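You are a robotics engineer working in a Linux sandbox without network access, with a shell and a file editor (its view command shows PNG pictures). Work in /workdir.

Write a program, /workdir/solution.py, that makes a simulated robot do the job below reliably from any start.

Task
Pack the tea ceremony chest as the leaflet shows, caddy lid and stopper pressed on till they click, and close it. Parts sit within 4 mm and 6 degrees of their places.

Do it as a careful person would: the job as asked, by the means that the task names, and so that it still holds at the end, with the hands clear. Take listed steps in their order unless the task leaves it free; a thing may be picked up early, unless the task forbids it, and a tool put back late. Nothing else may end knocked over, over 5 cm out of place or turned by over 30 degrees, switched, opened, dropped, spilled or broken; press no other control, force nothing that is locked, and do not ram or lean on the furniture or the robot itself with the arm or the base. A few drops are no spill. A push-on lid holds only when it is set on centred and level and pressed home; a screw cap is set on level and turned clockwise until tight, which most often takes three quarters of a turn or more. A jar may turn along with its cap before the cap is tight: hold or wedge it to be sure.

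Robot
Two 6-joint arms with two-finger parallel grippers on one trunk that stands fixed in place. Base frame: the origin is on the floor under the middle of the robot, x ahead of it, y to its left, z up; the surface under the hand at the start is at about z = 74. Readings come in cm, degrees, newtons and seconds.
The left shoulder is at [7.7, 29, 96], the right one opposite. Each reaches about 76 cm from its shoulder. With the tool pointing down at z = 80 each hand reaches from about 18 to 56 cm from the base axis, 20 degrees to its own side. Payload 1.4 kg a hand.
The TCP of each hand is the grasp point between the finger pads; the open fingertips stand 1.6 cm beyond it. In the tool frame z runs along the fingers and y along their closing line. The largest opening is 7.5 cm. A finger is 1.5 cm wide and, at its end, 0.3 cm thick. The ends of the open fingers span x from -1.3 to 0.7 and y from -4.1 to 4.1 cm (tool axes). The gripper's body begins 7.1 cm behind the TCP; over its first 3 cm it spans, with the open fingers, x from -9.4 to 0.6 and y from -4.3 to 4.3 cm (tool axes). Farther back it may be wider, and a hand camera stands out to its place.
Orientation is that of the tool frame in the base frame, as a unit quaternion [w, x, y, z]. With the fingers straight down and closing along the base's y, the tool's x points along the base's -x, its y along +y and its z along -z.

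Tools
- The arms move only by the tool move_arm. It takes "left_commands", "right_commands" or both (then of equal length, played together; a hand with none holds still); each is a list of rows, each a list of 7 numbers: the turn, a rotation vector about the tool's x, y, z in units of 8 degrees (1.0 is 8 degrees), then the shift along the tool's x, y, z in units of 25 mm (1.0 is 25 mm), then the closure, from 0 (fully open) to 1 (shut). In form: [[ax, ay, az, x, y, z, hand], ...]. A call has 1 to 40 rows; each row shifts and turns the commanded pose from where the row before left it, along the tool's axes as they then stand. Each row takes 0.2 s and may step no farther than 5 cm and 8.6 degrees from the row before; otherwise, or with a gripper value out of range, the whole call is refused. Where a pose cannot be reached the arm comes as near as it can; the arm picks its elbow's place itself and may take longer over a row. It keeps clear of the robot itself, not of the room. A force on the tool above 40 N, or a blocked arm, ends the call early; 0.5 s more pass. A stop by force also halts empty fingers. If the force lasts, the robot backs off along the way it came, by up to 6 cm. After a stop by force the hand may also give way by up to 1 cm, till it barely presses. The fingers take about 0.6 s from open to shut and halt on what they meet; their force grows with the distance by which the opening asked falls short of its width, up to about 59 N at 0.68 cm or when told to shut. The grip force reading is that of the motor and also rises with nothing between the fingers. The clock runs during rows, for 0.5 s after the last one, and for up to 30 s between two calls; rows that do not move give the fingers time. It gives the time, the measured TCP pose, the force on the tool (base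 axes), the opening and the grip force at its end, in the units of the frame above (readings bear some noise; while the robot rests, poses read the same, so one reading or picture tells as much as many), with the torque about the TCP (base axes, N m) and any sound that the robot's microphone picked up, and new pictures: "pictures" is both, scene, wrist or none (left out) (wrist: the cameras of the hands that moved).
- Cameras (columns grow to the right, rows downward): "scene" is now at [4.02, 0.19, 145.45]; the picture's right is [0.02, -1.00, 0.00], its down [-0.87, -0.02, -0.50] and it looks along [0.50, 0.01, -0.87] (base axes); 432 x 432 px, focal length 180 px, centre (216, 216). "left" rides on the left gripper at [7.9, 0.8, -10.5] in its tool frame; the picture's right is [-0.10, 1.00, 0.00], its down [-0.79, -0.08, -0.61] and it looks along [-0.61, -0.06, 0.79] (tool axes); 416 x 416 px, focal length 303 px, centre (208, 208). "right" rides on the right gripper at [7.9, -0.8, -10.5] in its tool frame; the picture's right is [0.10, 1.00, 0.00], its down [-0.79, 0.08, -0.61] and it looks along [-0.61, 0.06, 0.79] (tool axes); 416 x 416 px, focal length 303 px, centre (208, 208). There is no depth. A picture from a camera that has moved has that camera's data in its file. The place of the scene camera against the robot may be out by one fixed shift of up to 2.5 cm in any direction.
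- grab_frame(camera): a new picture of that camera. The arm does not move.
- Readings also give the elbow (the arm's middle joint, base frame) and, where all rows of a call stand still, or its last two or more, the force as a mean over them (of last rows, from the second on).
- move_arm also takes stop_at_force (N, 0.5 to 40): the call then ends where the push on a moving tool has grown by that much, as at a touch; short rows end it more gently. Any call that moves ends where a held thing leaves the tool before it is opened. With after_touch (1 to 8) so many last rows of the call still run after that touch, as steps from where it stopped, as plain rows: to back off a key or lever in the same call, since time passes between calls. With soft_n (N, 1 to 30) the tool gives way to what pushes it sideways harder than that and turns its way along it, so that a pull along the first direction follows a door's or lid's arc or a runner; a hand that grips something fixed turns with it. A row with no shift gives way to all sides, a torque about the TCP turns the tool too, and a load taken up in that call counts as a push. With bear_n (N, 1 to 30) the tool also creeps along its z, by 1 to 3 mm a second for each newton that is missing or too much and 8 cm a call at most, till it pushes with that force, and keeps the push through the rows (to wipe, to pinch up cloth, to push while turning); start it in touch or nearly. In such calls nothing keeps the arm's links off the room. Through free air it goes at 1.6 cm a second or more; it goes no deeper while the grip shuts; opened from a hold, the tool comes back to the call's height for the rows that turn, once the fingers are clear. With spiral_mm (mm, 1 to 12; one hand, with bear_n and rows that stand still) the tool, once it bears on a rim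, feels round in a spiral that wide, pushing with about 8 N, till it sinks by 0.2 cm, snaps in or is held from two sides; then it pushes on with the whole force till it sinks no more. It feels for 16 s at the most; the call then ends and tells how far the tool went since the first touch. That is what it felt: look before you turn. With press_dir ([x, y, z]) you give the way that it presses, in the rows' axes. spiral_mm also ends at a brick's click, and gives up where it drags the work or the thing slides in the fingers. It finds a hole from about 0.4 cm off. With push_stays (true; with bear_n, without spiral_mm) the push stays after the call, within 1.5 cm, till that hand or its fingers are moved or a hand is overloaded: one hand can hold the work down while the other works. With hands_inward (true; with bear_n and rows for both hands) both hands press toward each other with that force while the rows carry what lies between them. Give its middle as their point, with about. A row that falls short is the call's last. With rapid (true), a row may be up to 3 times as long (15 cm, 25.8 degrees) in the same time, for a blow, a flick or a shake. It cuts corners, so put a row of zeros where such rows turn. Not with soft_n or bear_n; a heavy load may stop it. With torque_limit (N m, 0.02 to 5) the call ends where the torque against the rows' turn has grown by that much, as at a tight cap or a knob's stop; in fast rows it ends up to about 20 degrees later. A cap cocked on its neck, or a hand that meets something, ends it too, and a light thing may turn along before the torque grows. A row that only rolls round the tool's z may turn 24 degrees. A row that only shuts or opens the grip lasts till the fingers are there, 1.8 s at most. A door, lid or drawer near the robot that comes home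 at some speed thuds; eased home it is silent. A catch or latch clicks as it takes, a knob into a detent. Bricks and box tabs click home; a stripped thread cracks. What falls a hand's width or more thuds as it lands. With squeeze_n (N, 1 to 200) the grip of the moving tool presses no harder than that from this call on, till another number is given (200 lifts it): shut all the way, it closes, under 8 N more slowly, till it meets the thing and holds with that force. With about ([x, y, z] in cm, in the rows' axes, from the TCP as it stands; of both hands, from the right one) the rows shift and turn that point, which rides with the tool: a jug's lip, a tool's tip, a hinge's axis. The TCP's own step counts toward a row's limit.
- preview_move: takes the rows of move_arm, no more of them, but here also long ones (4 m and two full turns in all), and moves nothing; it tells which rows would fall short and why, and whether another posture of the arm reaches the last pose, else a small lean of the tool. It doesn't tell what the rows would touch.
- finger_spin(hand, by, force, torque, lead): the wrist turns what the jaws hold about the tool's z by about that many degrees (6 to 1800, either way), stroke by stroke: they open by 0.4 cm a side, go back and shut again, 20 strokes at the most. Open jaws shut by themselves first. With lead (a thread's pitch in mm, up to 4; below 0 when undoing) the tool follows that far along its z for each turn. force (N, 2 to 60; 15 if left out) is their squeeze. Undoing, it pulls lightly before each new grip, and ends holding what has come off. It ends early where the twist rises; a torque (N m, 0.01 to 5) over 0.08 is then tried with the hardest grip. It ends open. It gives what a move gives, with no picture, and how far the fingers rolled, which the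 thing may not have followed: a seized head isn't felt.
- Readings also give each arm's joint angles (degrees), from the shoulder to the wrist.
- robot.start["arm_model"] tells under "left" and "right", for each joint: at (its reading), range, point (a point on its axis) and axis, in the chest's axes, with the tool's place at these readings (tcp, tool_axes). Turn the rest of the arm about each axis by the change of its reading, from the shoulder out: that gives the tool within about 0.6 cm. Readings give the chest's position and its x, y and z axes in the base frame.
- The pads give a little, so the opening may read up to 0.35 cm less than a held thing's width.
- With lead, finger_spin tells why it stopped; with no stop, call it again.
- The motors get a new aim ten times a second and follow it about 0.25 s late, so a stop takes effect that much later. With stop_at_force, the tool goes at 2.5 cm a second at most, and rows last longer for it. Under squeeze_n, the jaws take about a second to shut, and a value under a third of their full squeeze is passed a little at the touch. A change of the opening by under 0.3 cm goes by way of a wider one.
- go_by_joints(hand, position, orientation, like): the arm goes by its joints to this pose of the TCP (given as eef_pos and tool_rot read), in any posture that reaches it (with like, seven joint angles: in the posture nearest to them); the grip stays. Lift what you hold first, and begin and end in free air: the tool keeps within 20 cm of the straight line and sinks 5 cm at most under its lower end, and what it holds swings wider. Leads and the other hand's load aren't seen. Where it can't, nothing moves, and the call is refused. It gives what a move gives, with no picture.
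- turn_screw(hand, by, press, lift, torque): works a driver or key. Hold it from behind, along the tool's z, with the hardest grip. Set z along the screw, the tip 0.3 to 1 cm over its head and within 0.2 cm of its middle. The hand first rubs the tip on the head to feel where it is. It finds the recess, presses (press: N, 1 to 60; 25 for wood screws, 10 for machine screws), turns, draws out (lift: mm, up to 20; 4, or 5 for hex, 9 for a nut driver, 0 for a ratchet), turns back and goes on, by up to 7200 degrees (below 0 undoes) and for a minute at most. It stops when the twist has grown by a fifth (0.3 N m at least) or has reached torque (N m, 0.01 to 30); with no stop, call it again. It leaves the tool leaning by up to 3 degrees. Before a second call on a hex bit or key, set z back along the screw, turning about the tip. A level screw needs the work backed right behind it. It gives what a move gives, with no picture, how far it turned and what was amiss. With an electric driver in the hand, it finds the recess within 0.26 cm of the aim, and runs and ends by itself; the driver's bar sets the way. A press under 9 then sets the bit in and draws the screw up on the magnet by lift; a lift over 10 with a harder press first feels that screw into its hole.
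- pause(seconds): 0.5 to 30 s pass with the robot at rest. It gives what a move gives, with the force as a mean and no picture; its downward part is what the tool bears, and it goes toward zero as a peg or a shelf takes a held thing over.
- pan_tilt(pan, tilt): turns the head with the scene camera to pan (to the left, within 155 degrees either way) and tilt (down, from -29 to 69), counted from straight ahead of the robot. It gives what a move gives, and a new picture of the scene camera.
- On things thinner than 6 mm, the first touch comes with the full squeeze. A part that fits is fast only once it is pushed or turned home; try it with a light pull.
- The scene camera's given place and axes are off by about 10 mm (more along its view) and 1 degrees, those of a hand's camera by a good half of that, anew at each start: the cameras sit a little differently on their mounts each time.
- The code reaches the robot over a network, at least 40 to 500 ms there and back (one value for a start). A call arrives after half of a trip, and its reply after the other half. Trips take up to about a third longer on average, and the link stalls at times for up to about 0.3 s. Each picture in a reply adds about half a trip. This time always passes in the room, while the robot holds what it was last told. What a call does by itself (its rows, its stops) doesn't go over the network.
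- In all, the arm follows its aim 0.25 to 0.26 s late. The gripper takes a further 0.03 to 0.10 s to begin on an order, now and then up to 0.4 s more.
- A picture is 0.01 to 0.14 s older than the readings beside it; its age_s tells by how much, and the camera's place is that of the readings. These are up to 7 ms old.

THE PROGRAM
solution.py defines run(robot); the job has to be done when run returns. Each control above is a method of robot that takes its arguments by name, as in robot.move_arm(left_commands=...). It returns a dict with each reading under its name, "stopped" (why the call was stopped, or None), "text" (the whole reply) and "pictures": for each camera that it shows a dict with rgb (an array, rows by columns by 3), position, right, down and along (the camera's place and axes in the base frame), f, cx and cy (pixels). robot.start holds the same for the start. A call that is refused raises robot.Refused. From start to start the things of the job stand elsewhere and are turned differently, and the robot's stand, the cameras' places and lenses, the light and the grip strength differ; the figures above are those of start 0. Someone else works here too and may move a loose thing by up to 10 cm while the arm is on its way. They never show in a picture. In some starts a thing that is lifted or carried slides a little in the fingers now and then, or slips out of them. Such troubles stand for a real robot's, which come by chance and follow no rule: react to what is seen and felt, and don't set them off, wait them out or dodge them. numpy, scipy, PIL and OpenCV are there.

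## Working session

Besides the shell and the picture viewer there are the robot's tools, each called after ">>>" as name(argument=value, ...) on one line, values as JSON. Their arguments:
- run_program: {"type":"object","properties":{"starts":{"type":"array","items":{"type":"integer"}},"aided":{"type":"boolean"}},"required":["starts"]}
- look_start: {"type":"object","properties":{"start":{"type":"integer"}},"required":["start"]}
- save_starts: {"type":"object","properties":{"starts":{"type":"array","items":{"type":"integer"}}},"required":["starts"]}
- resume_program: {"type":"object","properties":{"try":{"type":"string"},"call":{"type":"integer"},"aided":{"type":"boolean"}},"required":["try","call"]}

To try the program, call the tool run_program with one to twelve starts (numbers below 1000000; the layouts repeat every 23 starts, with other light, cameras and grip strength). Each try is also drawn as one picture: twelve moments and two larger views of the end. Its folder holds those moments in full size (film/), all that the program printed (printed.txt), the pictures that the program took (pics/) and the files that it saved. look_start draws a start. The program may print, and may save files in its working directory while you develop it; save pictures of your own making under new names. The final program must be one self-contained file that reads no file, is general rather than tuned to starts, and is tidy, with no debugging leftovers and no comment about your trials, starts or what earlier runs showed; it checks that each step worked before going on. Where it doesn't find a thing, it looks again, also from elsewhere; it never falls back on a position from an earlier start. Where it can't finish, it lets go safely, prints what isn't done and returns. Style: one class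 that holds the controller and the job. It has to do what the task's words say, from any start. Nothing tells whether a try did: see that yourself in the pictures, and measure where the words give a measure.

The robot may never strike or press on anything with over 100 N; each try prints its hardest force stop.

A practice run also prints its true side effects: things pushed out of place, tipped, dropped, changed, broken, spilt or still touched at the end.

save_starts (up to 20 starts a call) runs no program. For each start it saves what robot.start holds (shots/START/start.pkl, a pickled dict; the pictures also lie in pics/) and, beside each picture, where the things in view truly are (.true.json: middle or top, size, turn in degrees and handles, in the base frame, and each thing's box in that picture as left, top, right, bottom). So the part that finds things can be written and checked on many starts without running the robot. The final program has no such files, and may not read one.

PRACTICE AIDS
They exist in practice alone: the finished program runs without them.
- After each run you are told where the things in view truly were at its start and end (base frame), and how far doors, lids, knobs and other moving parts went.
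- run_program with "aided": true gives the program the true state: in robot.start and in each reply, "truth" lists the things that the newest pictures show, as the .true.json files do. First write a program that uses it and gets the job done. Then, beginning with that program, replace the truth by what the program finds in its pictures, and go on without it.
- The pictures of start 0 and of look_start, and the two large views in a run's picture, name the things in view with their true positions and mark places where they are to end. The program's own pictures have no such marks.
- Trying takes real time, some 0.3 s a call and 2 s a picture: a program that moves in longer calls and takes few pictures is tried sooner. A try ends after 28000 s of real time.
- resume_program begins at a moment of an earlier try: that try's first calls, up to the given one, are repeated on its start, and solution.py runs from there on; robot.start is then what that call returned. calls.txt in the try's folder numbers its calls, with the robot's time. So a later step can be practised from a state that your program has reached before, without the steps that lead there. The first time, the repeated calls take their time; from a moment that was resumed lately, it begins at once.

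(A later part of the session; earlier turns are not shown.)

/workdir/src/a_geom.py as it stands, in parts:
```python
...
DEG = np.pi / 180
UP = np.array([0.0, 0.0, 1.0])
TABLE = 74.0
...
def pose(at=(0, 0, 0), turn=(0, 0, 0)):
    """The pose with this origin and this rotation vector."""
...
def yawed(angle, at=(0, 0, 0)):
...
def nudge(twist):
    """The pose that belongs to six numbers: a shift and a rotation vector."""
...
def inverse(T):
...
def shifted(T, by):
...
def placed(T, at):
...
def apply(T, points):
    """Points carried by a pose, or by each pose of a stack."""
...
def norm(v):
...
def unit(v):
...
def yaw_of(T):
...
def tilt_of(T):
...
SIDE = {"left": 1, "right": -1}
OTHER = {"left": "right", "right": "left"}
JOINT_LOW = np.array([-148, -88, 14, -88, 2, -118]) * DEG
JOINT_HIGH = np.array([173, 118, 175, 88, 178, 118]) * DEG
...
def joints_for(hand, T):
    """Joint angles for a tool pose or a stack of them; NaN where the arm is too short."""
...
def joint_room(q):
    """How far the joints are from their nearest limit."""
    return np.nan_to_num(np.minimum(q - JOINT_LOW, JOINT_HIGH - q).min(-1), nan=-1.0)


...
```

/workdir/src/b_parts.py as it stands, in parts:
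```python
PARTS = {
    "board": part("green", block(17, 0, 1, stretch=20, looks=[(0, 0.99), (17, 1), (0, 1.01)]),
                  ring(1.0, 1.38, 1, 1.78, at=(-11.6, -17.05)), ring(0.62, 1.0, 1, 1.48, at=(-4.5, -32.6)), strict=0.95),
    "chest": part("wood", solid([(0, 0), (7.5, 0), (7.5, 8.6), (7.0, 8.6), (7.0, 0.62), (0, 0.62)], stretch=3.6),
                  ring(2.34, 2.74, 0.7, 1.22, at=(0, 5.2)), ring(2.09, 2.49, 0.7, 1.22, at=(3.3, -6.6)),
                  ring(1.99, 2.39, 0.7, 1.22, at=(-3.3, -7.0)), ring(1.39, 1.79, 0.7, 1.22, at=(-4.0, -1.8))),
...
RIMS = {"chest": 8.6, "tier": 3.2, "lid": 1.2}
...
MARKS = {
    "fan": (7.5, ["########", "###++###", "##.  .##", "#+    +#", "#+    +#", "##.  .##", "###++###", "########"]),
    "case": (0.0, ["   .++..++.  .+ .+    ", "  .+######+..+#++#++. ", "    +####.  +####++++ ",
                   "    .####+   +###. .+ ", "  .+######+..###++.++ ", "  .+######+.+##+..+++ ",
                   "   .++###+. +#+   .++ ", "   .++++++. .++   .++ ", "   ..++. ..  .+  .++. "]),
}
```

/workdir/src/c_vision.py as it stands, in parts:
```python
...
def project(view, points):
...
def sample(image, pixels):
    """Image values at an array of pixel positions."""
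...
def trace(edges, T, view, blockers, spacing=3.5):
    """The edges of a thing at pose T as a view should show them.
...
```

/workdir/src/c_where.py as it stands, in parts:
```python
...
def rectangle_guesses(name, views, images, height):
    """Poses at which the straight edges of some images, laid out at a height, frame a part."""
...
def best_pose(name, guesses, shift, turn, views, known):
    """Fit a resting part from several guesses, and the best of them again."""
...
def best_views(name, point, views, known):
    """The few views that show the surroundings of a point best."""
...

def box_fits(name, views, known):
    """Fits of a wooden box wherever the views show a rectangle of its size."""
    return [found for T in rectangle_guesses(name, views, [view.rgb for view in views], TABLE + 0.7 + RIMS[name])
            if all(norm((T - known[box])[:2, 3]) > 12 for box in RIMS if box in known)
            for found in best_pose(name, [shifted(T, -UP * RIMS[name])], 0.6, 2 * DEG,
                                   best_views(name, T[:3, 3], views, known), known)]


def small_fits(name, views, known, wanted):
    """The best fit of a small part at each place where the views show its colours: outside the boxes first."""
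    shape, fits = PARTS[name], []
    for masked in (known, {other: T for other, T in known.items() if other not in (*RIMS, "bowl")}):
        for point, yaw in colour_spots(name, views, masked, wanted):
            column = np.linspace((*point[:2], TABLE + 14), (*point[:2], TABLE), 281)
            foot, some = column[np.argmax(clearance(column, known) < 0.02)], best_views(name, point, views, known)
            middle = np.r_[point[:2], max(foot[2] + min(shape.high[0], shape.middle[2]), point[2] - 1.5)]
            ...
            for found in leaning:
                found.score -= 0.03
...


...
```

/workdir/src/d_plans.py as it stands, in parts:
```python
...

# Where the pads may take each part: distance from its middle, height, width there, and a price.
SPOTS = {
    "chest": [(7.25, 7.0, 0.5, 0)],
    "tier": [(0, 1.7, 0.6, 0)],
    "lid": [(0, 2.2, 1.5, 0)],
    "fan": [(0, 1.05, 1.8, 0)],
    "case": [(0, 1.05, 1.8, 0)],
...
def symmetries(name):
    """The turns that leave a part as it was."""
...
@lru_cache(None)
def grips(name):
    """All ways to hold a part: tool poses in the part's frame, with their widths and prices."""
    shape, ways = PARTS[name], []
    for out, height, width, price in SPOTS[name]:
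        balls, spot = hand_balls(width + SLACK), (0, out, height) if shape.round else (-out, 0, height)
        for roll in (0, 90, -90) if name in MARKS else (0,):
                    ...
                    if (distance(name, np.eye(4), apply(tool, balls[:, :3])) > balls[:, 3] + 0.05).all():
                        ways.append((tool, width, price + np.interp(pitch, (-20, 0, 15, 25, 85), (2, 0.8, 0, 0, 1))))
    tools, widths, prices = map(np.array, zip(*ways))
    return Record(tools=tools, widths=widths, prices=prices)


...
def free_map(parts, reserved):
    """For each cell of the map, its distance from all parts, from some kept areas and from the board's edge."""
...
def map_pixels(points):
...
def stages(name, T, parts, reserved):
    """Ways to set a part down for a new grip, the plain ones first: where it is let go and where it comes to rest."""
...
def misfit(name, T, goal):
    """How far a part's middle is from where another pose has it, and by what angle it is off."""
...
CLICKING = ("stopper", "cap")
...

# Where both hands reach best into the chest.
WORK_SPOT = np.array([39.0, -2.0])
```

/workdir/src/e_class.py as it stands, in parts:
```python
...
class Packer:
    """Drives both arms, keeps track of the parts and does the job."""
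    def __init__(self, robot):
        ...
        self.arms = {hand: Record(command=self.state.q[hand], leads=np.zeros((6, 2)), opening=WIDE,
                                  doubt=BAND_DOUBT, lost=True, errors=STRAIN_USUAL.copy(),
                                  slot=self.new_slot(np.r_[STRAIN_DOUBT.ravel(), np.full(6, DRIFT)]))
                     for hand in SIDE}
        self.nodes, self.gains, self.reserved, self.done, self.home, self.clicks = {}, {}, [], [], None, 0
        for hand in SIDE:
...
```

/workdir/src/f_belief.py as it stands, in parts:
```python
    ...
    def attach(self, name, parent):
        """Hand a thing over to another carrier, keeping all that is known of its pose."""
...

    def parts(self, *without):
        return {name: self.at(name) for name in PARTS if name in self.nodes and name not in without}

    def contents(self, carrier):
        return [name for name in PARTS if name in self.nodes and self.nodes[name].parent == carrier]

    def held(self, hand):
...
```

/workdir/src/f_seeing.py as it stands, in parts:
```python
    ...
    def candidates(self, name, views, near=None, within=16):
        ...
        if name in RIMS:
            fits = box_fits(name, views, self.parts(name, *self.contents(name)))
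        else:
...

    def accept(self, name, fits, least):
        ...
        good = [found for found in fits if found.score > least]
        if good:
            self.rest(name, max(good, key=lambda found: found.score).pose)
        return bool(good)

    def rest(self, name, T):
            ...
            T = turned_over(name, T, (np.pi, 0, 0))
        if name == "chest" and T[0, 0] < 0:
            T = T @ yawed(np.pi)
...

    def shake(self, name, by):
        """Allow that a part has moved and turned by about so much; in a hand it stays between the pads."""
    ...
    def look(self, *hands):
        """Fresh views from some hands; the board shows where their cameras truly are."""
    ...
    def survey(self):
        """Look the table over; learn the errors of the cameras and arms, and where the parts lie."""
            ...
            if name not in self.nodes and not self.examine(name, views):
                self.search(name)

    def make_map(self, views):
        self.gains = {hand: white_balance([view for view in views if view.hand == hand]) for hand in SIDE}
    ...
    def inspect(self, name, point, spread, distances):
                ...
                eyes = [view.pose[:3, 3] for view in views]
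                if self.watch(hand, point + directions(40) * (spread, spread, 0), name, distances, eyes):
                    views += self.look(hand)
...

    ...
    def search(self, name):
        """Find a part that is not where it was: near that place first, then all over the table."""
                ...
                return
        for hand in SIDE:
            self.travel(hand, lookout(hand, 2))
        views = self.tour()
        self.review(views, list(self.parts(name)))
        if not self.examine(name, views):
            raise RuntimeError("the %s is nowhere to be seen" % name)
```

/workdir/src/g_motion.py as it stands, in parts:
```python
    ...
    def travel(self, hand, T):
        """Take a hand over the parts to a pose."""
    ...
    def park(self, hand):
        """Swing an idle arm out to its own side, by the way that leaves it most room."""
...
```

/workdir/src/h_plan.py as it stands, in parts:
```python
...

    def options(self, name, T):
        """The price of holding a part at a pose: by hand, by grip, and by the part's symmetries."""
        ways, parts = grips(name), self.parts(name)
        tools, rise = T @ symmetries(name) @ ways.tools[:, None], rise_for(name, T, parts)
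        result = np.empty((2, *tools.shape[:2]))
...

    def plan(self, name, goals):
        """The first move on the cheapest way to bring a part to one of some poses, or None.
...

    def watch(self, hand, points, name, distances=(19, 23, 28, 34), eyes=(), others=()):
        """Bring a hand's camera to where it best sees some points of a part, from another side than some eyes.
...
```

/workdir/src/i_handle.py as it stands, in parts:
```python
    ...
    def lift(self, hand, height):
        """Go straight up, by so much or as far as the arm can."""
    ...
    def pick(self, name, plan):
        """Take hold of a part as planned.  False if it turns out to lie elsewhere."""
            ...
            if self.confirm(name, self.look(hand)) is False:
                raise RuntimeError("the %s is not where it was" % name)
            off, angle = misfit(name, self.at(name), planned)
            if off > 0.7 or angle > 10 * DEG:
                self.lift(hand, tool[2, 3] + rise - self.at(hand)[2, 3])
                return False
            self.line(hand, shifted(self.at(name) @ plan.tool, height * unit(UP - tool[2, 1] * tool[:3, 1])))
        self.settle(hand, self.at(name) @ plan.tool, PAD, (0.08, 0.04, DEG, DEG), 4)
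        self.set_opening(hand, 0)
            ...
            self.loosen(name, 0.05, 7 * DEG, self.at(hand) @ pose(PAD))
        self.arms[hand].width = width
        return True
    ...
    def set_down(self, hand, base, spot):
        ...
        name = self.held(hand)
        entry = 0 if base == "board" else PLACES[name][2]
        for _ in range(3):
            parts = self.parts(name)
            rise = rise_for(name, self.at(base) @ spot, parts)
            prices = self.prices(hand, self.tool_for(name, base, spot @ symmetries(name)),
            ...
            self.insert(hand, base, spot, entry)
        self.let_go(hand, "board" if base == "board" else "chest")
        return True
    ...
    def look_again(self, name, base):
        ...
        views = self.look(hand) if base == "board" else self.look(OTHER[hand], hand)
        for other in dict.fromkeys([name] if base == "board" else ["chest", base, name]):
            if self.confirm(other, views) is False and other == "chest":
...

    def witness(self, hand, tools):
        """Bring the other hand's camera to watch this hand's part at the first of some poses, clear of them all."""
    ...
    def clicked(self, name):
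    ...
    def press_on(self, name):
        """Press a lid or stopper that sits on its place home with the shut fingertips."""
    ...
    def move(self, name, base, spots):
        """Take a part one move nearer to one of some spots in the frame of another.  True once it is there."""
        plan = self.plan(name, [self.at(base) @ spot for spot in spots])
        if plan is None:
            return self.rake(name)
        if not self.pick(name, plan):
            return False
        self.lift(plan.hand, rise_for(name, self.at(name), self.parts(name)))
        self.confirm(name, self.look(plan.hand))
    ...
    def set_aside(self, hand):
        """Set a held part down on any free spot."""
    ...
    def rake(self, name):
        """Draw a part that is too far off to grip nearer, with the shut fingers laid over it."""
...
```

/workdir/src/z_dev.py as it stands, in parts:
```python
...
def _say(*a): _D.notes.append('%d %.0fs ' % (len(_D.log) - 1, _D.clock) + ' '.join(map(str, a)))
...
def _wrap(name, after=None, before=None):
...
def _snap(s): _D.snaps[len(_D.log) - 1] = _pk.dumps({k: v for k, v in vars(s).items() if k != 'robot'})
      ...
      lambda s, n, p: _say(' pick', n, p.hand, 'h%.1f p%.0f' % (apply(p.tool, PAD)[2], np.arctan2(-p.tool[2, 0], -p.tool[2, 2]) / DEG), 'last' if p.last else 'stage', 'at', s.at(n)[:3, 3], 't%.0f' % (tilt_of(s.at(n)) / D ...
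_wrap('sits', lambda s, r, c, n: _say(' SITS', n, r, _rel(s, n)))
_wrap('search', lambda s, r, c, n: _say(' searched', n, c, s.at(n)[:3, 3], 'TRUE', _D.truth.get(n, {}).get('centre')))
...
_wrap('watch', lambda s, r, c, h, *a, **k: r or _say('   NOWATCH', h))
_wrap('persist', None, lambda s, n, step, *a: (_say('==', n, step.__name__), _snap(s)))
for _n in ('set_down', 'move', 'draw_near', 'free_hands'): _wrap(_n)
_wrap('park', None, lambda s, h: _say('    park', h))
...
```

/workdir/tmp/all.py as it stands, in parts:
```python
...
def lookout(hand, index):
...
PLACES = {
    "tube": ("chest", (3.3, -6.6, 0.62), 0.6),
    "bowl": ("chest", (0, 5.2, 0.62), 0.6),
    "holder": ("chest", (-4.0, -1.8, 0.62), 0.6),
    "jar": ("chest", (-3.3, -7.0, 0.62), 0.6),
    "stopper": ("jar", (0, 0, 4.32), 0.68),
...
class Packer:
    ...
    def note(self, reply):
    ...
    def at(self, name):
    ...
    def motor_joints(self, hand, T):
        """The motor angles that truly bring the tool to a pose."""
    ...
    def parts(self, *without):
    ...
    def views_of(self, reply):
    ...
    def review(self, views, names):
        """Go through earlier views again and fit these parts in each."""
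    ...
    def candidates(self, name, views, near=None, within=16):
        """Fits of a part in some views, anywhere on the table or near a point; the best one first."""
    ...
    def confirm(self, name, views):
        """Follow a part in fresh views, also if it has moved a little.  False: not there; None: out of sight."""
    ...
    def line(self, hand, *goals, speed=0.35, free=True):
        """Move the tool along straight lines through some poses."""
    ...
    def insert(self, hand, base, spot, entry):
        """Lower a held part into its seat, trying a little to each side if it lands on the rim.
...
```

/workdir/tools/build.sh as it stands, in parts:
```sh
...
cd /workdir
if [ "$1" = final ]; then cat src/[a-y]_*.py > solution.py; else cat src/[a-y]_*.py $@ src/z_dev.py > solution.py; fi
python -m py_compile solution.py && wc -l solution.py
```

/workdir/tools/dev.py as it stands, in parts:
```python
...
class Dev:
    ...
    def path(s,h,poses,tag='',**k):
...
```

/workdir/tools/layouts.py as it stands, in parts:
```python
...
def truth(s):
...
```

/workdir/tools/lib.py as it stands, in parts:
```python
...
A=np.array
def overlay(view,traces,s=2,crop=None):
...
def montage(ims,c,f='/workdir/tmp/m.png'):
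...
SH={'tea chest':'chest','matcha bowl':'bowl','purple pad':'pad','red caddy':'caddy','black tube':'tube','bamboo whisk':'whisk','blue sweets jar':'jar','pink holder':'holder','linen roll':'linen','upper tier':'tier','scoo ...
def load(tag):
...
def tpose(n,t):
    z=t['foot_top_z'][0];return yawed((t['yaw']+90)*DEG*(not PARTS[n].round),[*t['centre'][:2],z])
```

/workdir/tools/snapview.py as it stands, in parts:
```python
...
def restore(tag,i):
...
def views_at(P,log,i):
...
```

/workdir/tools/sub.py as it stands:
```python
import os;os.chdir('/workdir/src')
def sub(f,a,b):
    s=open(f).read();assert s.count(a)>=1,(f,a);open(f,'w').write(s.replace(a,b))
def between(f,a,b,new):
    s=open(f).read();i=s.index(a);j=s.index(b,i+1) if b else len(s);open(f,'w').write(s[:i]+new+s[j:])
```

View /workdir/tmp/m.png

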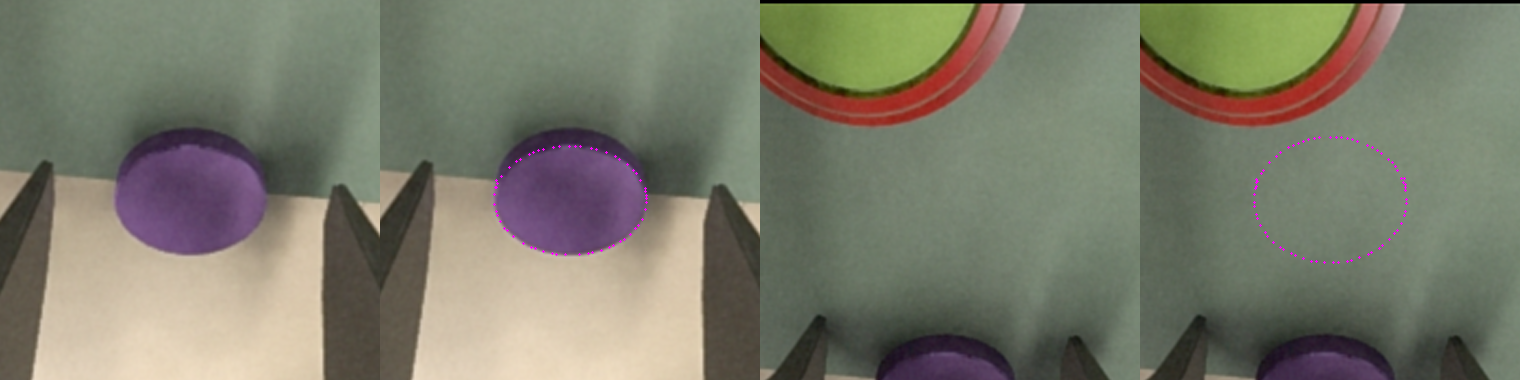

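```bash
cd /workdir/tools && cat > ../tmp/v1.py <<'E'
import sys;sys.path.insert(0,'/workdir/tools')
from snapview import *
tag='019_start13';log=load(tag)
for i in (243,246,248,261,263):
    P=restore(tag,i);v=views_at(P,log,i)[-1]
    print(i,P.at('pad')[:3,3],P.at('board')[:3,3],P.at('right')[:3,3],P.nodes['right camera'].local[:3,3],project(v,P.at('pad')[:3,3]),log[i][2]['pictures'][v.hand].get('age_s'))
print([ (j,log[j][0],log[j][2].get('right_eef_pos'),log[j][2].get('right_joint angles')) for j in range(244,250)])
ims=[overlay(views_at(restore(tag,i),log,i)[-1],[],1) for i in (246,248,261,263)];montage(ims,4)
E
python ../tmp/v1.py
```

```text
243 [ 60.63 -25.37  75.03] [43.88  1.84 74.  ] [36.79 -7.97 86.68] [  8.37  -1.06 -11.87] [-124.36  124.47] 0.02
246 [ 60.83 -25.4   74.84] [43.89  1.84 74.  ] [ 58.73 -25.53  78.82] [  8.37  -1.06 -11.87] [214.6 175.4] 0.039
248 [ 60.83 -25.4   74.84] [43.89  1.84 74.  ] [ 62.46 -25.22  80.35] [  8.37  -1.06 -11.87] [217.32  96.68] 0.032
261 [ 60.87 -25.42  74.8 ] [43.89  1.84 74.  ] [ 59.47 -25.21  79.79] [  8.38  -1.06 -11.88] [204.92 151.13] 0.025
263 [ 61.35 -25.44  74.89] [43.89  1.84 74.  ] [ 61.19 -25.41  78.31] [  8.38  -1.06 -11.88] [215.11 151.26] 0.041
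[(244, 'move_arm', [60.48, -25.06, 80.56], [4.9, 71.4, 0.0, 31.2, 61.3, 91.1, 8.0]), (245, 'go_by_joints', [59.62, -25.09, 79.09], [4.9, 72.9, 0.0, 31.5, 62.1, 91.1, 8.0]), (246, 'grab_frame', None, None), (247, 'move_arm', [63.32, -24.8, 80.85], [5.0, 74.8, 0.0, 24.8, 58.6, 91.1, 7.6]), (248, 'grab_frame', None, None), (249, 'move_arm', [62.2, -24.83, 80.14], [5.0, 74.6, 0.0, 26.4, 59.8, 91.1, 7.8])]
```

View /workdir/tmp/m.png

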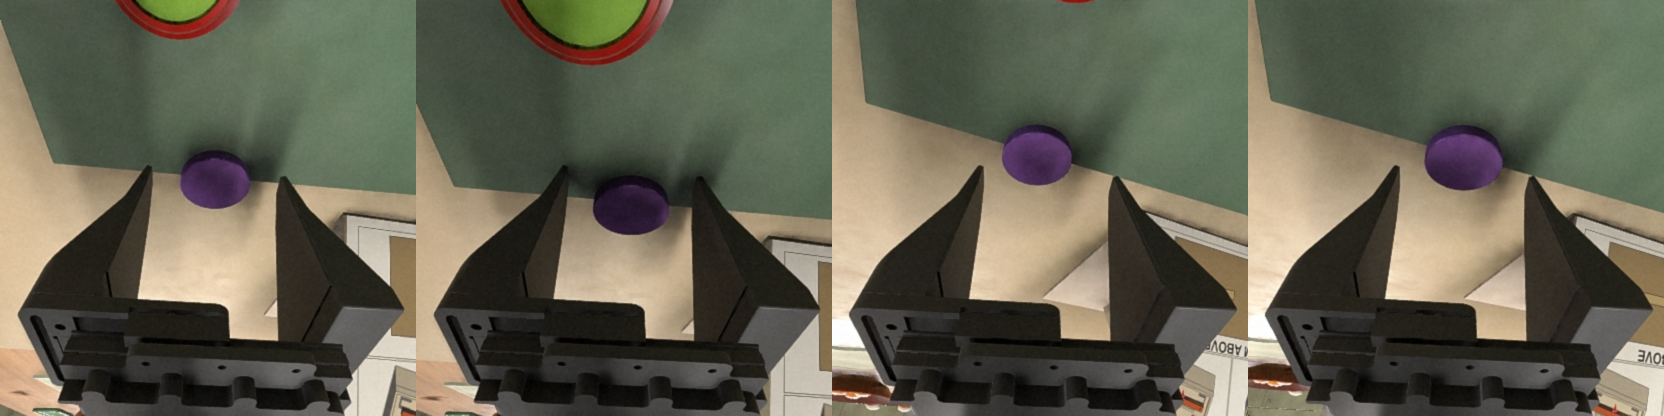

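```bash
cd /workdir/tools && cat > ../tmp/v1.py <<'E'
import sys;sys.path.insert(0,'/workdir/tools')
from snapview import *
from scipy.spatial.transform import Rotation as Rot
def track(tag):
    log=load(tag);C={}
    for j,(n,k,r) in enumerate(log):
        if 'refused' in r: continue
        hs=[]
        if n=='go_by_joints': w,x,y,z=k['orientation'];C[k['hand']]=pose(k['position'],Rot.from_quat([x,y,z,w]).as_rotvec());hs=[k['hand']]
        if n=='move_arm':
            for h in C:
                for row in k.get(h+'_commands',[]): C[h]=C[h]@pose(A(row[3:6])*2.5,A(row[:3])*8*DEG);hs=[h]
        for h in hs: yield j,n,h,len(k.get(h+'_commands',[])),C[h],r
if __name__=='__main__':
  for j,n,h,m,C,r in track('019_start13'):
    if 243<j<251 or 258<j<270: print(j,n[:2],m,'%.1f'%r['clock'],'cmd',joints_for(h,C)[1:4]/DEG,'q',np.delete(r[h+'_joint angles'],2)[1:4],'err',r[h+'_eef_pos']-C[:3,3])
  for tag in ('020_start0','020_start11','020_start13','020_start4'):
    print(tag,[(j,n[:2],round(joints_for(h,C)[2]/DEG),round(norm(r[h+'_eef_pos']-C[:3,3]),1)) for j,n,h,m,C,r in track(tag) if norm(r[h+'_eef_pos']-C[:3,3])>2])
E
python ../tmp/v1.py | sed 's/np.float64//g'
```

```text
244 mo 17 427.7 cmd [72.93 27.32 62.03] q [71.4 31.2 61.3] err [-0.88 -0.02 -0.51]
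245 go 0 428.7 cmd [71.46 31.22 61.28] q [72.9 31.5 62.1] err [-0.86 -0.03 -1.47]
247 mo 5 430.8 cmd [78.35 21.15 61.89] q [74.8 24.8 58.6] err [1.01 0.11 1.82]
249 mo 4 433.2 cmd [79.11 16.25 65.01] q [74.6 26.4 59.8] err [-0.41  0.02 -0.42]
250 mo 9 435.8 cmd [46.1  52.41 68.63] q [45.  53.2 68.8] err [-0.32 -0.06  0.48]
259 mo 14 452.7 cmd [70.99 30.86 60.37] q [70.6 30.7 60.6] err [0.03 0.25 0.4 ]
260 go 0 453.6 cmd [70.63 30.71 60.59] q [71.7 31.  61.2] err [-0.67 -0.03 -1.23]
262 mo 4 455.5 cmd [76.23 26.64 59.07] q [75.4 27.3 58.4] err [0.2  0.25 0.48]
264 mo 13 459.3 cmd [59.95 60.79 31.63] q [61.2 59.1 32.1] err [ 0.32  0.1  -0.31]
265 mo 3 460.6 cmd [60.93 62.7  30.37] q [61.2 61.1 31.2] err [ 0.43 -0.05  0.51]
266 mo 3 461.9 cmd [60.92 61.98 30.14] q [61.1 61.2 31.2] err [-0.09  0.06  0.12]
267 mo 3 463.3 cmd [60.85 62.04 29.94] q [61.1 61.3 31.2] err [-0.17  0.18  0.07]
268 mo 3 464.6 cmd [60.82 62.08 29.73] q [61.1 61.3 30.9] err [-0.16  0.23  0.05]
269 mo 1 466.7 cmd [60.82 62.08 29.73] q [61.  61.4 30.4] err [-0.03  0.39  0.06]
020_start0 [(398, 'mo', 77, (2.7)), (399, 'mo', 78, (4.1)), (400, 'mo', 79, (5.4))]
020_start11 [(270, 'mo', 112, (2.8)), (271, 'mo', 112, (4.1)), (272, 'mo', 113, (5.4))]
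020_start13 [(412, 'mo', 74, (3.2)), (413, 'mo', 75, (4.7)), (414, 'mo', 76, (6.1))]
020_start4 [(260, 'mo', 105, (2.4)), (261, 'mo', 105, (3.7)), (458, 'mo', 76, (3.8)), (459, 'mo', 77, (5.7)), (460, 'mo', 77, (7.4))]
```

```bash
cd /workdir/tools && cat > ends.py <<'E'
from lib import *
# true offsets of the packed parts from their places in the chest's frame, when last seen; and the sounds
def place(n): return np.zeros(3) if n=='chest' else place(PLACES[n][0])+PLACES[n][1]
for tag in sys.argv[1:]:
    log=load(tag);T={};E={}
    for n,k,r in log:
        now={SH[t['name']]:t for t in r.get('truth') or [] if t['name'] in SH}
        if 'chest' not in now: continue
        c=now['chest'];R=yawed(-(c['yaw']+90)*DEG)[:3,:3]
        for n,t in now.items():
            if n in PLACES: E[n]=(R@np.r_[np.subtract(t['centre'],c['centre'])[:2],t['foot_top_z'][0]-c['foot_top_z'][0]]-place(n),t['tilt'],t['yaw']-c['yaw'])
    print(tag,*['%s(%s)%s'%(n[:4],','.join('%.0f'%(10*x+1e-9) for x in E[n][0]).replace('-0','0'),(' t%d'%E[n][1] if E[n][1]%180 else '')+(' y%d'%E[n][2] if E[n][2] and not PARTS[n].round else '')) for n in PLACES if n in E],[r['heard'] for n,k,r in log if r.get('heard')])
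E
python ends.py 020_start0 020_start13 020_start4; python - <<'E'
import layouts,numpy as np
for s in range(23):
    t=layouts.truth(s);print(s,*['%s %s y%d t%d |'%(n[-4:],t[n]['centre'][:2],t[n]['yaw']+90,t[n]['tilt']) for n in ('upper tier','chest lid')],end='\n' if s%2 else '   ')
E
```

```text
020_start0 tube(0,0,0) bowl(0,-1,0) hold(0,0,0) jar(-1,1,0) stop(-1,1,0) pad(0,-1,0) whis(1,0,0) cadd(0,-1,0) line(0,1,0) cap(0,-1,0) tier(-1,-1,0) fan(-2,-1,-1) case(-55,269,-87) y-1 lid(-58,564,-115) y134 ['snap', 'snap']
020_start13 tube(0,1,0) bowl(-1,0,0) hold(0,0,0) jar(0,-1,0) stop(0,-1,0) pad(-3,-2,0) whis(-1,1,0) cadd(-2,-1,0) line(-1,-1,0) cap(-2,-1,0) tier(-1,0,0) fan(-1,0,-1) case(-47,282,-87) lid(-74,-518,-115) y225 ['snap', 'snap']
020_start4 tube(0,-1,0) bowl(0,-2,0) hold(-1,0,0) jar(0,0,0) stop(0,0,0) pad(1,-2,0) whis(1,0,0) cadd(-2,-4,0) line(0,1,0) cap(-2,-4,0) tier(-1,-1,0) fan(-1,-3,-1) case(-45,264,-87) y-1 lid(17,551,-115) y134 ['snap', 'snap']
0 tier [53.0, 27.2] y0 t0 |  lid [35.0, 2.0] y0 t0 |   1 tier [53.0, 27.2] y0 t0 |  lid [35.0, 2.0] y0 t0 |
2 tier [53.0, 27.2] y0 t0 |  lid [35.0, 2.0] y0 t0 |   3 tier [53.0, 27.2] y0 t0 |  lid [33.6, 2.8] y180 t0 |
4 tier [51.8, 29.8] y2 t0 |  lid [34.6, 4.1] y2 t0 |   5 tier [56.6, 34.7] y1 t0 |  lid [39.2, 9.0] y1 t0 |
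6 tier [58.0, 22.2] y0 t0 |  lid [40.0, -3.0] y0 t0 |   7 tier [53.0, 27.2] y0 t0 |  lid [35.0, 2.0] y0 t0 |
8 tier [56.9, 30.2] y99 t0 |  lid [35.0, -3.0] y0 t0 |   9 tier [46.3, 29.7] y171 t0 |  lid [34.8, -2.0] y-1 t0 |
10 tier [52.8, 37.5] y0 t0 |  lid [35.0, 12.2] y0 t0 |   11 tier [53.0, 27.2] y0 t0 |  lid [35.0, 2.0] y0 t0 |
12 tier [58.3, 11.3] y-1 t0 |  lid [39.6, -13.4] y-1 t0 |   13 tier [53.0, 27.2] y0 t0 |  lid [35.0, 2.0] y0 t0 |
14 tier [58.0, 17.2] y0 t0 |  lid [40.0, -8.0] y0 t0 |   15 tier [58.0, 32.2] y0 t0 |  lid [40.0, 7.0] y0 t0 |
16 tier [58.0, 22.2] y0 t0 |  lid [40.0, -3.0] y0 t0 |   17 tier [58.0, 32.2] y0 t0 |  lid [40.0, 7.0] y0 t0 |
18 tier [53.0, 22.2] y0 t0 |  lid [35.0, -3.0] y0 t0 |   19 tier [53.0, 27.2] y0 t0 |  lid [35.0, 2.0] y0 t0 |
20 tier [57.4, 22.6] y0 t0 |  lid [39.4, -2.6] y0 t0 |   21 tier [58.0, 22.2] y0 t0 |  lid [40.0, -3.0] y0 t0 |
22 tier [58.0, 32.2] y0 t0 |  lid [40.0, 7.0] y0 t0 |   
```

```bash
cd /workdir/src && PYTHONPATH=../tools python - <<'E'
from sub import *
# elbow margin
sub('a_geom.py',"[-148, -88, 14, -88, 2, -118]","[-148, -88, 25, -88, 2, -118]")
sub('a_geom.py','''    """How far the joints are from their nearest limit."""
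    return np.nan_to_num(np.minimum(q - JOINT_LOW, JOINT_HIGH - q).min(-1), nan=-1.0)''','''    """How far the joints are from their nearest limit; a nearly straight elbow has little left to give."""
    return np.nan_to_num(np.minimum((q - JOINT_LOW) * [1, 1, 0.5, 1, 1, 1], JOINT_HIGH - q).min(-1), nan=-1.0)''')
# drag grips
sub('d_plans.py','"tier": [(0, 1.7, 0.6, 0)],','"tier": [(0, 1.7, 0.6, 0), (7.2, 2.1, 0.6, 0)],')
sub('d_plans.py',"width there, and a price.\n","width there, and a price.\n# A box that is taken by its wall is only slid along.\n")
sub('d_plans.py',"(2, 0.8, 0, 0, 1))))\n    tools, widths, prices = map(np.array, zip(*ways))\n    return Record(tools=tools, widths=widths, prices=prices)","(2, 0.8, 0, 0, 1))))\n    tools, widths, prices = map(np.array, zip(*ways))\n    return Record(tools=tools, widths=widths, prices=prices)")
sub('d_plans.py','def grips(name):\n    """All ways to hold a part:','def grips(name, sliding):\n    """All ways to hold a part, to carry it or to slide it:')
sub('d_plans.py',"    for out, height, width, price in SPOTS[name]:\n","    for out, height, width, price in (spot for spot in SPOTS[name] if (spot[0] > 7) == sliding):\n")
sub('h_plan.py',"def options(self, name, T):","def options(self, name, T, ways):")
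sub('h_plan.py',"        ways, parts = grips(name), self.parts(name)\n","        parts = self.parts(name)\n")
between('h_plan.py',"    def plan(self","    def watch",'''    def plan(self, name, goals, sliding=False):
        """The first move on the cheapest way to bring a part to one of some poses, or None.

        Gives the hand, the tool's pose in the part's frame, the width there, and where to set the part down.
        """
        ways, targets, stops = grips(name, sliding), list(goals), None
        here = self.options(name, self.at(name), ways)
        onward = [self.options(name, goal, ways).min(-1) for goal in goals]
        for _ in range(0 if sliding else 2):
            if (here.min(-1) + onward).min() < max(9, here.min() + np.min(onward) + 3):
                break
            stops = stops or [(let_go, *[self.options(name, T, ways).min(-1) for T in (let_go, rest)[:1 + (name in MARKS)]])
                              for let_go, rest in stages(name, self.at(name), self.parts(name), self.reserved)]
            least = np.min(onward, 0)
            onward += [stop[1] + (stop[-1] + least).min() + 2 for stop in stops]
            targets += [stop[0] for stop in stops]
        total = here.min(-1) + onward
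        target, side, way = np.unravel_index(total.argmin(), total.shape)
        if np.isfinite(total.min()):
            return Record(hand=list(SIDE)[side], tool=symmetries(name)[here[side, way].argmin()] @ ways.tools[way],
                          width=ways.widths[way], number=target, target=targets[target], last=target < len(goals))

''')
sub('i_handle.py','''            if off > 0.7 or angle > 10 * DEG:
''','''            goal = shifted(self.at(name) @ plan.tool, height * unit(UP - tool[2, 1] * tool[:3, 1]))
            if off > 0.7 or angle > 10 * DEG or joint_room(self.motor_joints(hand, goal)) < DEG:
''')
sub('i_handle.py',"            self.line(hand, shifted(self.at(name) @ plan.tool, height * unit(UP - tool[2, 1] * tool[:3, 1])))\n","            self.line(hand, goal)\n")
sub('i_handle.py','entry = 0 if base == "board" else PLACES[name][2]','entry = 0 if base in ("board", "bowl") else PLACES[name][2]')
sub('i_handle.py','self.let_go(hand, "board" if base == "board" else "chest")','self.let_go(hand, "board" if base == "board" else self.box)')
between('i_handle.py','        for other in dict.fromkeys([name] if base','    def witness','''        if base != "board" and self.confirm(self.box, views) is False:
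            raise Missing(self.box)
        for other in [name] if base in ("board", self.box) else [base, name]:
            self.confirm(other, views)

''')
sub('i_handle.py','raise RuntimeError("the %s is not where it was" % name)','raise Missing(name)')
sub('e_class.py',"self.nodes, self.gains, self.reserved, self.done, self.home, self.clicks = {}, {}, [], [], None, 0","self.nodes, self.gains, self.reserved, self.done = {}, {}, [], []\n        self.box, self.clicks, self.landings = \"chest\", 0, dict.fromkeys(PLACES, 0)")
E
grep -n "RuntimeError" *.py | grep -v z_dev | cut -c1-140
```

```text
f_seeing.py:148:            raise RuntimeError("the work board is not in sight")
f_seeing.py:204:            raise RuntimeError("the %s is nowhere to be seen" % name)
g_motion.py:35:                raise RuntimeError("the %s slipped out of the fingers" % name)
g_motion.py:37:            raise RuntimeError("an arm was stopped on its way")
g_motion.py:97:            raise RuntimeError("the %s hand cannot reach %s" % (hand, T[:3, 3].round()))
g_motion.py:125:            raise RuntimeError("the %s hand has no free way" % hand)
i_handle.py:39:            raise RuntimeError("the fingers missed the %s" % name)
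i_handle.py:138:            raise RuntimeError("the %s does not go into its seat" % name)
i_handle.py:199:        raise RuntimeError("there is no room to set the %s down" % name)
i_handle.py:215:            raise RuntimeError("no grip brings the %s to its place" % name)
y_job.py:12:            except (RuntimeError, self.robot.Refused) as trouble:
y_job.py:16:        raise RuntimeError("the %s could not be brought to its place" % name)
y_job.py:48:            raise RuntimeError("the chest's wall cannot be gripped")
y_job.py:54:                raise RuntimeError("the chest is not where it was left")
y_job.py:71:            raise RuntimeError("the %s is not where it was set down" % name)
```

```bash
cd /workdir/src && cat > y_job.py <<'E'
    # ------------------------------------------------------------------------------- job

    def persist(self, name, step, tries=14):
        """Repeat a step on a part till it reports success, putting things right after each mishap."""
        troubled = False
        for _ in range(tries):
            try:
                if troubled:
                    self.recover()
                troubled = False
                if name in self.missing:
                    self.search(name)
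                if step(name):
                    return
            except (RuntimeError, self.robot.Refused) as trouble:
                print("Trying again:", trouble)
                troubled = True
        raise RuntimeError("the %s could not be brought to its place" % name)

    def recover(self):
        """Leave both hands empty and clear of the parts, and find the chest if it is not where it was."""
        for hand, arm in self.arms.items():
            if self.held(hand) and arm.sliding:
                self.let_go(hand, "board")
            self.lift(hand, TABLE + 15 + 5 * bool(self.held(hand)) - self.at(hand)[2, 3])
        if self.box in self.missing:
            self.search(self.box)
        for hand in SIDE:
            if self.held(hand):
                self.set_aside(hand)

    def clear_away(self, name):
        """Move a part out of the chest's way."""
        if sample(free_map({}, self.reserved), map_pixels(apply(self.at(name), PARTS[name].points))).min() > 0.7:
            return True
        spots = [inverse(self.at("board")) @ T for T, _ in stages(name, np.eye(4), self.parts(name), self.reserved)]
        return self.move(name, "board", spots)

    def draw_near(self, name):
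        """Slide an open box by its wall towards the spot where the hands reach it best.  True if it is there."""
        start, target = self.at(name), np.array(WORK_SPOTS[name])
        loose = {other: T for other, T in self.parts(name).items() if self.nodes[other].parent != name}
        room, outline = free_map(loose, []), PARTS[name].points
        goals = [yawed(yaw_of(self.at("board") if name == "chest" else start), (*(target + (x, y)), TABLE + 1))
                 for x in range(16) for y in range(-14, 19)]
        goals = [T for T in goals
                 if sample(room, map_pixels(np.linspace(apply(start, outline), apply(T, outline), 8)[2:])).min() > 1.2]
        goal = min(goals + [start], key=lambda T: norm(T[:2, 3] - target))
        if norm(start[:2, 3] - target) < norm(goal[:2, 3] - target) + 3:
            return True
        plan = self.plan(name, [goal], sliding=True)
        if plan is None:
            self.lose(name, "cannot be gripped by its wall")
        if self.pick(name, plan):
            tool = goal @ inverse(self.nodes[name].local)
            self.line(plan.hand, placed(tool, np.r_[tool[:2, 3], self.at(plan.hand)[2, 3]]), speed=0.25, free=False)
            self.let_go(plan.hand, "board")
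            if not self.confirm(name, self.look(plan.hand)):
                self.lose(name, "is not where it was left")
        return False

    def place(self, name):
        """What a part goes into, and its pose there.

        In the bowl, which has some play in its ring, that is halfway between the middles of the two.
        Once it has clicked on, the cap carries the caddy.
        """
        base, at, _ = PLACES[name]
        if name == "cap" and self.clicked(name):
            base, at = "bowl", np.add(at, PLACES["caddy"][1])
        if base == "bowl":
            at = at + apply(inverse(self.at(base)) @ self.at("chest"), np.array(PLACES[base][1])) * (0.5, 0.5, 0)
        return base, pose(at)

    def sits(self, name):
        """Look whether a part is at its place.  In the bowl nothing guides it, so a few tries go into centring it."""
        if misfit(name, self.at(name), self.at(PLACES[name][0]) @ pose(PLACES[name][1]))[0] > 1.5:
            return False
        self.shake(self.box, 0.05)
        views = self.look(*SIDE)
        if self.confirm(self.box, views) is False:
            self.lose(self.box, "is not where it was")
        if not self.confirm(name, views):
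            self.search(name)
        base, spot = self.place(name)
        shape, error = PARTS[name], inverse(self.at(base) @ spot) @ self.at(name)
        limit = min(0.11 + 0.04 * self.landings[name] + 0.08 * (name == "cap"), 0.32) if base == "bowl" else 0.36
        return (norm(apply(error, shape.middle)[:2]) < limit and misfit(name, error, np.eye(4))[1] < 5 * DEG
                and apply(error, shape.points)[:, 2].max() < shape.points[:, 2].max() + 0.28)

    def pack(self, name):
        """Take a part a step towards its place in the chest.  True once it is seen, or heard, to sit there."""
        if name == "stopper" and self.clicked(name):
            return True
        if self.sits(name):
            if name not in CLICKING or self.clicked(name):
                return True
            if self.press_on(name):
                return False
        if self.box == "chest" and norm(self.at("chest")[:2, 3] - self.chest_left_at) > 3:
            if not self.draw_near("chest"):
                return False
            self.chest_left_at = self.at("chest")[:2, 3]
        base, spot = self.place(name)
        self.landings[name] += self.move(name, base, [spot])
        return False

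    def work(self):
        self.survey()
        outline = apply(self.at("chest"), PARTS["chest"].points)
        self.reserved = [np.vstack([outline, outline + (WORK_SPOTS["chest"][0] - self.at("chest")[0, 3], 0, 0)])]
        for name in list(PLACES)[::-1]:
            self.persist(name, self.clear_away)
        for name in PLACES:
            self.persist(name, self.pack)
            self.done.append(name)
            if name == "tier":
                self.attach("tier", "board")
                self.rest("tier", self.at("tier"))
                self.attach("chest", "tier")
                self.box = "tier"
        for hand in SIDE:
            self.park(hand)


def run(robot):
    Packer(robot).work()
E
PYTHONPATH=../tools python - <<'E'
from sub import *
sub('d_plans.py',"# Where both hands reach best into the chest.\nWORK_SPOT = np.array([39.0, -2.0])","# Where the hands reach the open boxes best.\nWORK_SPOTS = {\"chest\": (39.0, -2.0), \"tier\": (42.0, 26.0)}")
sub('e_class.py',"dict.fromkeys(PLACES, 0)","dict.fromkeys(PLACES, 0)\n        self.missing, self.chest_left_at = set(), np.zeros(2)")
sub('e_class.py',"lost=True,","lost=True, sliding=False,")
sub('i_handle.py','raise Missing(name)','self.lose(name, "is not where it was")')
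sub('i_handle.py','raise Missing(self.box)','self.lose(self.box, "is not where it was")')
sub('i_handle.py','raise RuntimeError("the fingers missed the %s" % name)','self.lose(name, "was missed by the fingers")')
sub('i_handle.py','self.arms[hand].width = width','self.arms[hand].width, self.arms[hand].sliding = width, plan.sliding')
sub('h_plan.py','last=target < len(goals))','last=target < len(goals),\n                          sliding=sliding)')
sub('g_motion.py','raise RuntimeError("the %s slipped out of the fingers" % name)','self.lose(name, "slipped out of the fingers")')
sub('i_handle.py','''        if plan is None:
            return self.rake(name)
''','''        if plan is None:
            if name != "tier" or self.draw_near(name):
                self.rake(name)
            return False
''')
sub('i_handle.py','raise RuntimeError("no grip brings the %s to its place" % name)','self.lose(name, "lies where no grip brings it to its place")')
sub('i_handle.py','''        self.search(name)
        return False
''','''        self.search(name)
''')
sub('f_belief.py','''    def parts(self, *without):''','''    def lose(self, name, why):
        """Break off a step, and have a part looked for anew."""
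        self.missing.add(name)
        raise RuntimeError("the %s %s" % (name, why))

    def parts(self, *without):''')
sub('f_belief.py','''        return [name for name in PARTS if name in self.nodes and self.nodes[name].parent == carrier]
''','''        direct = [name for name in PARTS if name in self.nodes and self.nodes[name].parent == carrier]
        return direct + [inner for name in direct for inner in self.contents(name)]
''')
sub('f_seeing.py','''        if good:
''','''        if good:
            self.missing.discard(name)
''')
sub('f_seeing.py','if name == "chest" and T[0, 0] < 0:','if name in RIMS and T[0, 0] < 0:')
sub('f_seeing.py','if self.watch(hand, point + directions','if not self.held(hand) and self.watch(hand, point + directions')
sub('f_seeing.py','''        for hand in SIDE:
            self.travel(hand, lookout(hand, 2))
''','''        for hand in SIDE:
            if self.held(hand):
                self.set_aside(hand)
            self.travel(hand, lookout(hand, 2))
''')
sub('f_seeing.py',"fits = box_fits(name, views, self.parts(name, *self.contents(name)))","fits = box_fits(name, views, self.parts(name, *self.contents(name)), self.parts().get(name))")
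between('c_where.py',"def box_fits","def small_fits",'''def tumbled_guesses(name, last, views, known):
    """Poses near a box's last one, level or not, at which its rim lies on edges that no known part explains."""
    rng, (x, y, _) = np.random.default_rng(0), PARTS[name].high
    corners = np.array([[x, y, 0], [-x, y, 0], [-x, -y, 0], [x, -y, 0]])
    rim, fields = np.linspace(corners, np.roll(corners, 1, 0), 8, axis=1).reshape(-1, 3), []
    for view in views:
        rows, columns = np.gradient(view.rgb, axis=(0, 1))
        doubled, free = ((columns + 1j * rows) ** 2).sum(-1), view.clear.copy()
        for other, T in known.items():
            for pixel in trace(PARTS[other].edges, T, view, known).pixels.round().astype(int):
                cv2.circle(free, pixel.tolist(), 4, 0, -1)
        doubled *= free / (abs(doubled) + 60)
        fields.append(np.dstack([doubled.real, doubled.imag]).astype(np.float32))
    twists = rng.normal(size=(40000, 6)) * [4.5, 4.5, 0, 0.3, 0.3, 0.25] + np.r_[last[:2, 3], np.zeros(4)]
    twists[:, 2] = RIMS[name] + rng.uniform(TABLE, min(last[2, 3] + 2, TABLE + 13), len(twists))
    twists[::3, 2:5] = RIMS[name] + last[2, 3], 0, 0
    for blur, keep in ((7, 1500), (5, 800), (3.5, 400), (2.5, 200), (1.8, 200)):
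        poses = np.array([nudge(twist) for twist in twists]) @ yawed(yaw_of(last))
        score = 0
        for view, field in zip(views, fields):
            pixels = project(view, apply(poses, rim)).reshape(-1, 4, 8, 2)
            run = (unit(pixels[:, :, -1] - pixels[:, :, 0]) @ [1, -1j]) ** 2
            found = sample(cv2.GaussianBlur(field, (0, 0), blur), pixels).mean(2) @ [1, 1j]
            score = score - (found * run).real
        best = np.argsort(-np.sqrt(score.clip(0) + 0.02).sum(1))[:keep]
        twists = np.repeat(twists[best], 12, 0) + rng.normal(size=(12 * keep, 6)) * np.repeat([0.06, 0.008], 3) * blur
    return list(poses[best[[0, 10, 50, 150]]])


def box_fits(name, views, known, last):
    """Fits of a wooden box wherever the views show a level rectangle of its size, and near its last pose."""
    guesses = [T for T in rectangle_guesses(name, views, [view.rgb for view in views], TABLE + 0.7 + RIMS[name])
               if all(norm((T - known[box])[:2, 3]) > 12 for box in RIMS if box in known)]
    if last is not None:
        guesses += tumbled_guesses(name, last, best_views(name, last[:3, 3], views, {}), known)
    return [found for T in guesses for found in best_pose(name, [T @ pose(-UP * RIMS[name])], 0.6, 2 * DEG,
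                                                          best_views(name, T[:3, 3], views, known), known)]


''')
sub('z_dev.py',"'free_hands'","'recover'")
sub('z_dev.py',"_wrap('sits', lambda s, r, c, n: _say(","_wrap('sits', lambda s, r, c, n: c and _say(")
sub('z_dev.py',"(_say('==', n, step.__name__), _snap(s))","(step.__name__ != 'pack' or _say('==', n, step.__name__), _snap(s))")
E
cd ../tools; ./n.sh 019_start19 | head -20 | cut -c1-200
```

```text
25 == chest <lambda>
25 pick lid left h2.2 p10 last at [33.98 1.91 75.03] t0 TRUE [35.0, 2.0, 76.3] 0
28 see lid True l86/298 
30 see lid True l81/305 
35 settle 4 [-.07 .1 .03]
36 picked lid True w 1.57
38 see lid True l80/242 
39 ODD {'stopped': 'stopped in row 18 (left hand): the held thing left the tool; the commanded pose is now the measured one', 'stopped in row 18 (left hand)': 'the held thing left the tool; the comman
39 ERR set_down the lid slipped out of the fingers
66 ERR search the lid is nowhere to be seen
91 ERR search the lid is nowhere to be seen
91 ERR persist the lid could not be brought to its place
91 Traceback (most recent call last):
 File "solution.py", line 2052, in run
 try: _run(_Rec(robot))
 ~~~~^^^^^^^^^^^^^
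 File "solution.py", line 1979, in run
 Packer(robot).work()
 ~~~~~~~~~~~~~~~~~~^^
 File "solution.py", line 1970, in work
```

```bash
cd /workdir/tools && cat > t_tumble.py <<'E'
from snapview import *
tag,name,at=sys.argv[1],sys.argv[2],int(sys.argv[3]);log=load(tag);P=restore(tag,at-1);P.clicks=0;P.missing=set();V=[]
for i in range(at,len(log)):
    n,k,r=log[i]
    if n=='grab_frame':
        V+=P.views_of(r);P.track('board',V[-1])
        if len(V)==3: break
    elif 'refused' not in r: P.note(r)
    if i==at: P.attach(name,'board');print('last',P.at(name)[:3,3],yaw_of(P.at(name))/DEG)
print([(t['centre'],t['yaw']+90,t['tilt']) for t in r['truth'] if SH.get(t['name'])==name])
P.review(V,list(P.parts(name)));t=time.time();F=P.candidates(name,V,P.at(name)[:3,3]);print(time.time()-t)
for f in F[:6]: print('%.2f'%f.score,apply(f.pose,PARTS[name].middle),round(yaw_of(f.pose)/DEG),round(tilt_of(f.pose)/DEG))
montage([overlay(v,[trace(PARTS[name].edges,f.pose,v,{**P.parts(),name:f.pose}) for f in F[:1]],1.2) for v in V],3)
E
python t_tumble.py 019_start19 lid 39
```

```text
last [42.89 22.76 86.44] 54.28416485449128
[([38.2, 15.1, 81.3], 32.0, 27)]
1.9595065116882324
0.44 [37.24 15.19 81.33] 32 27
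```

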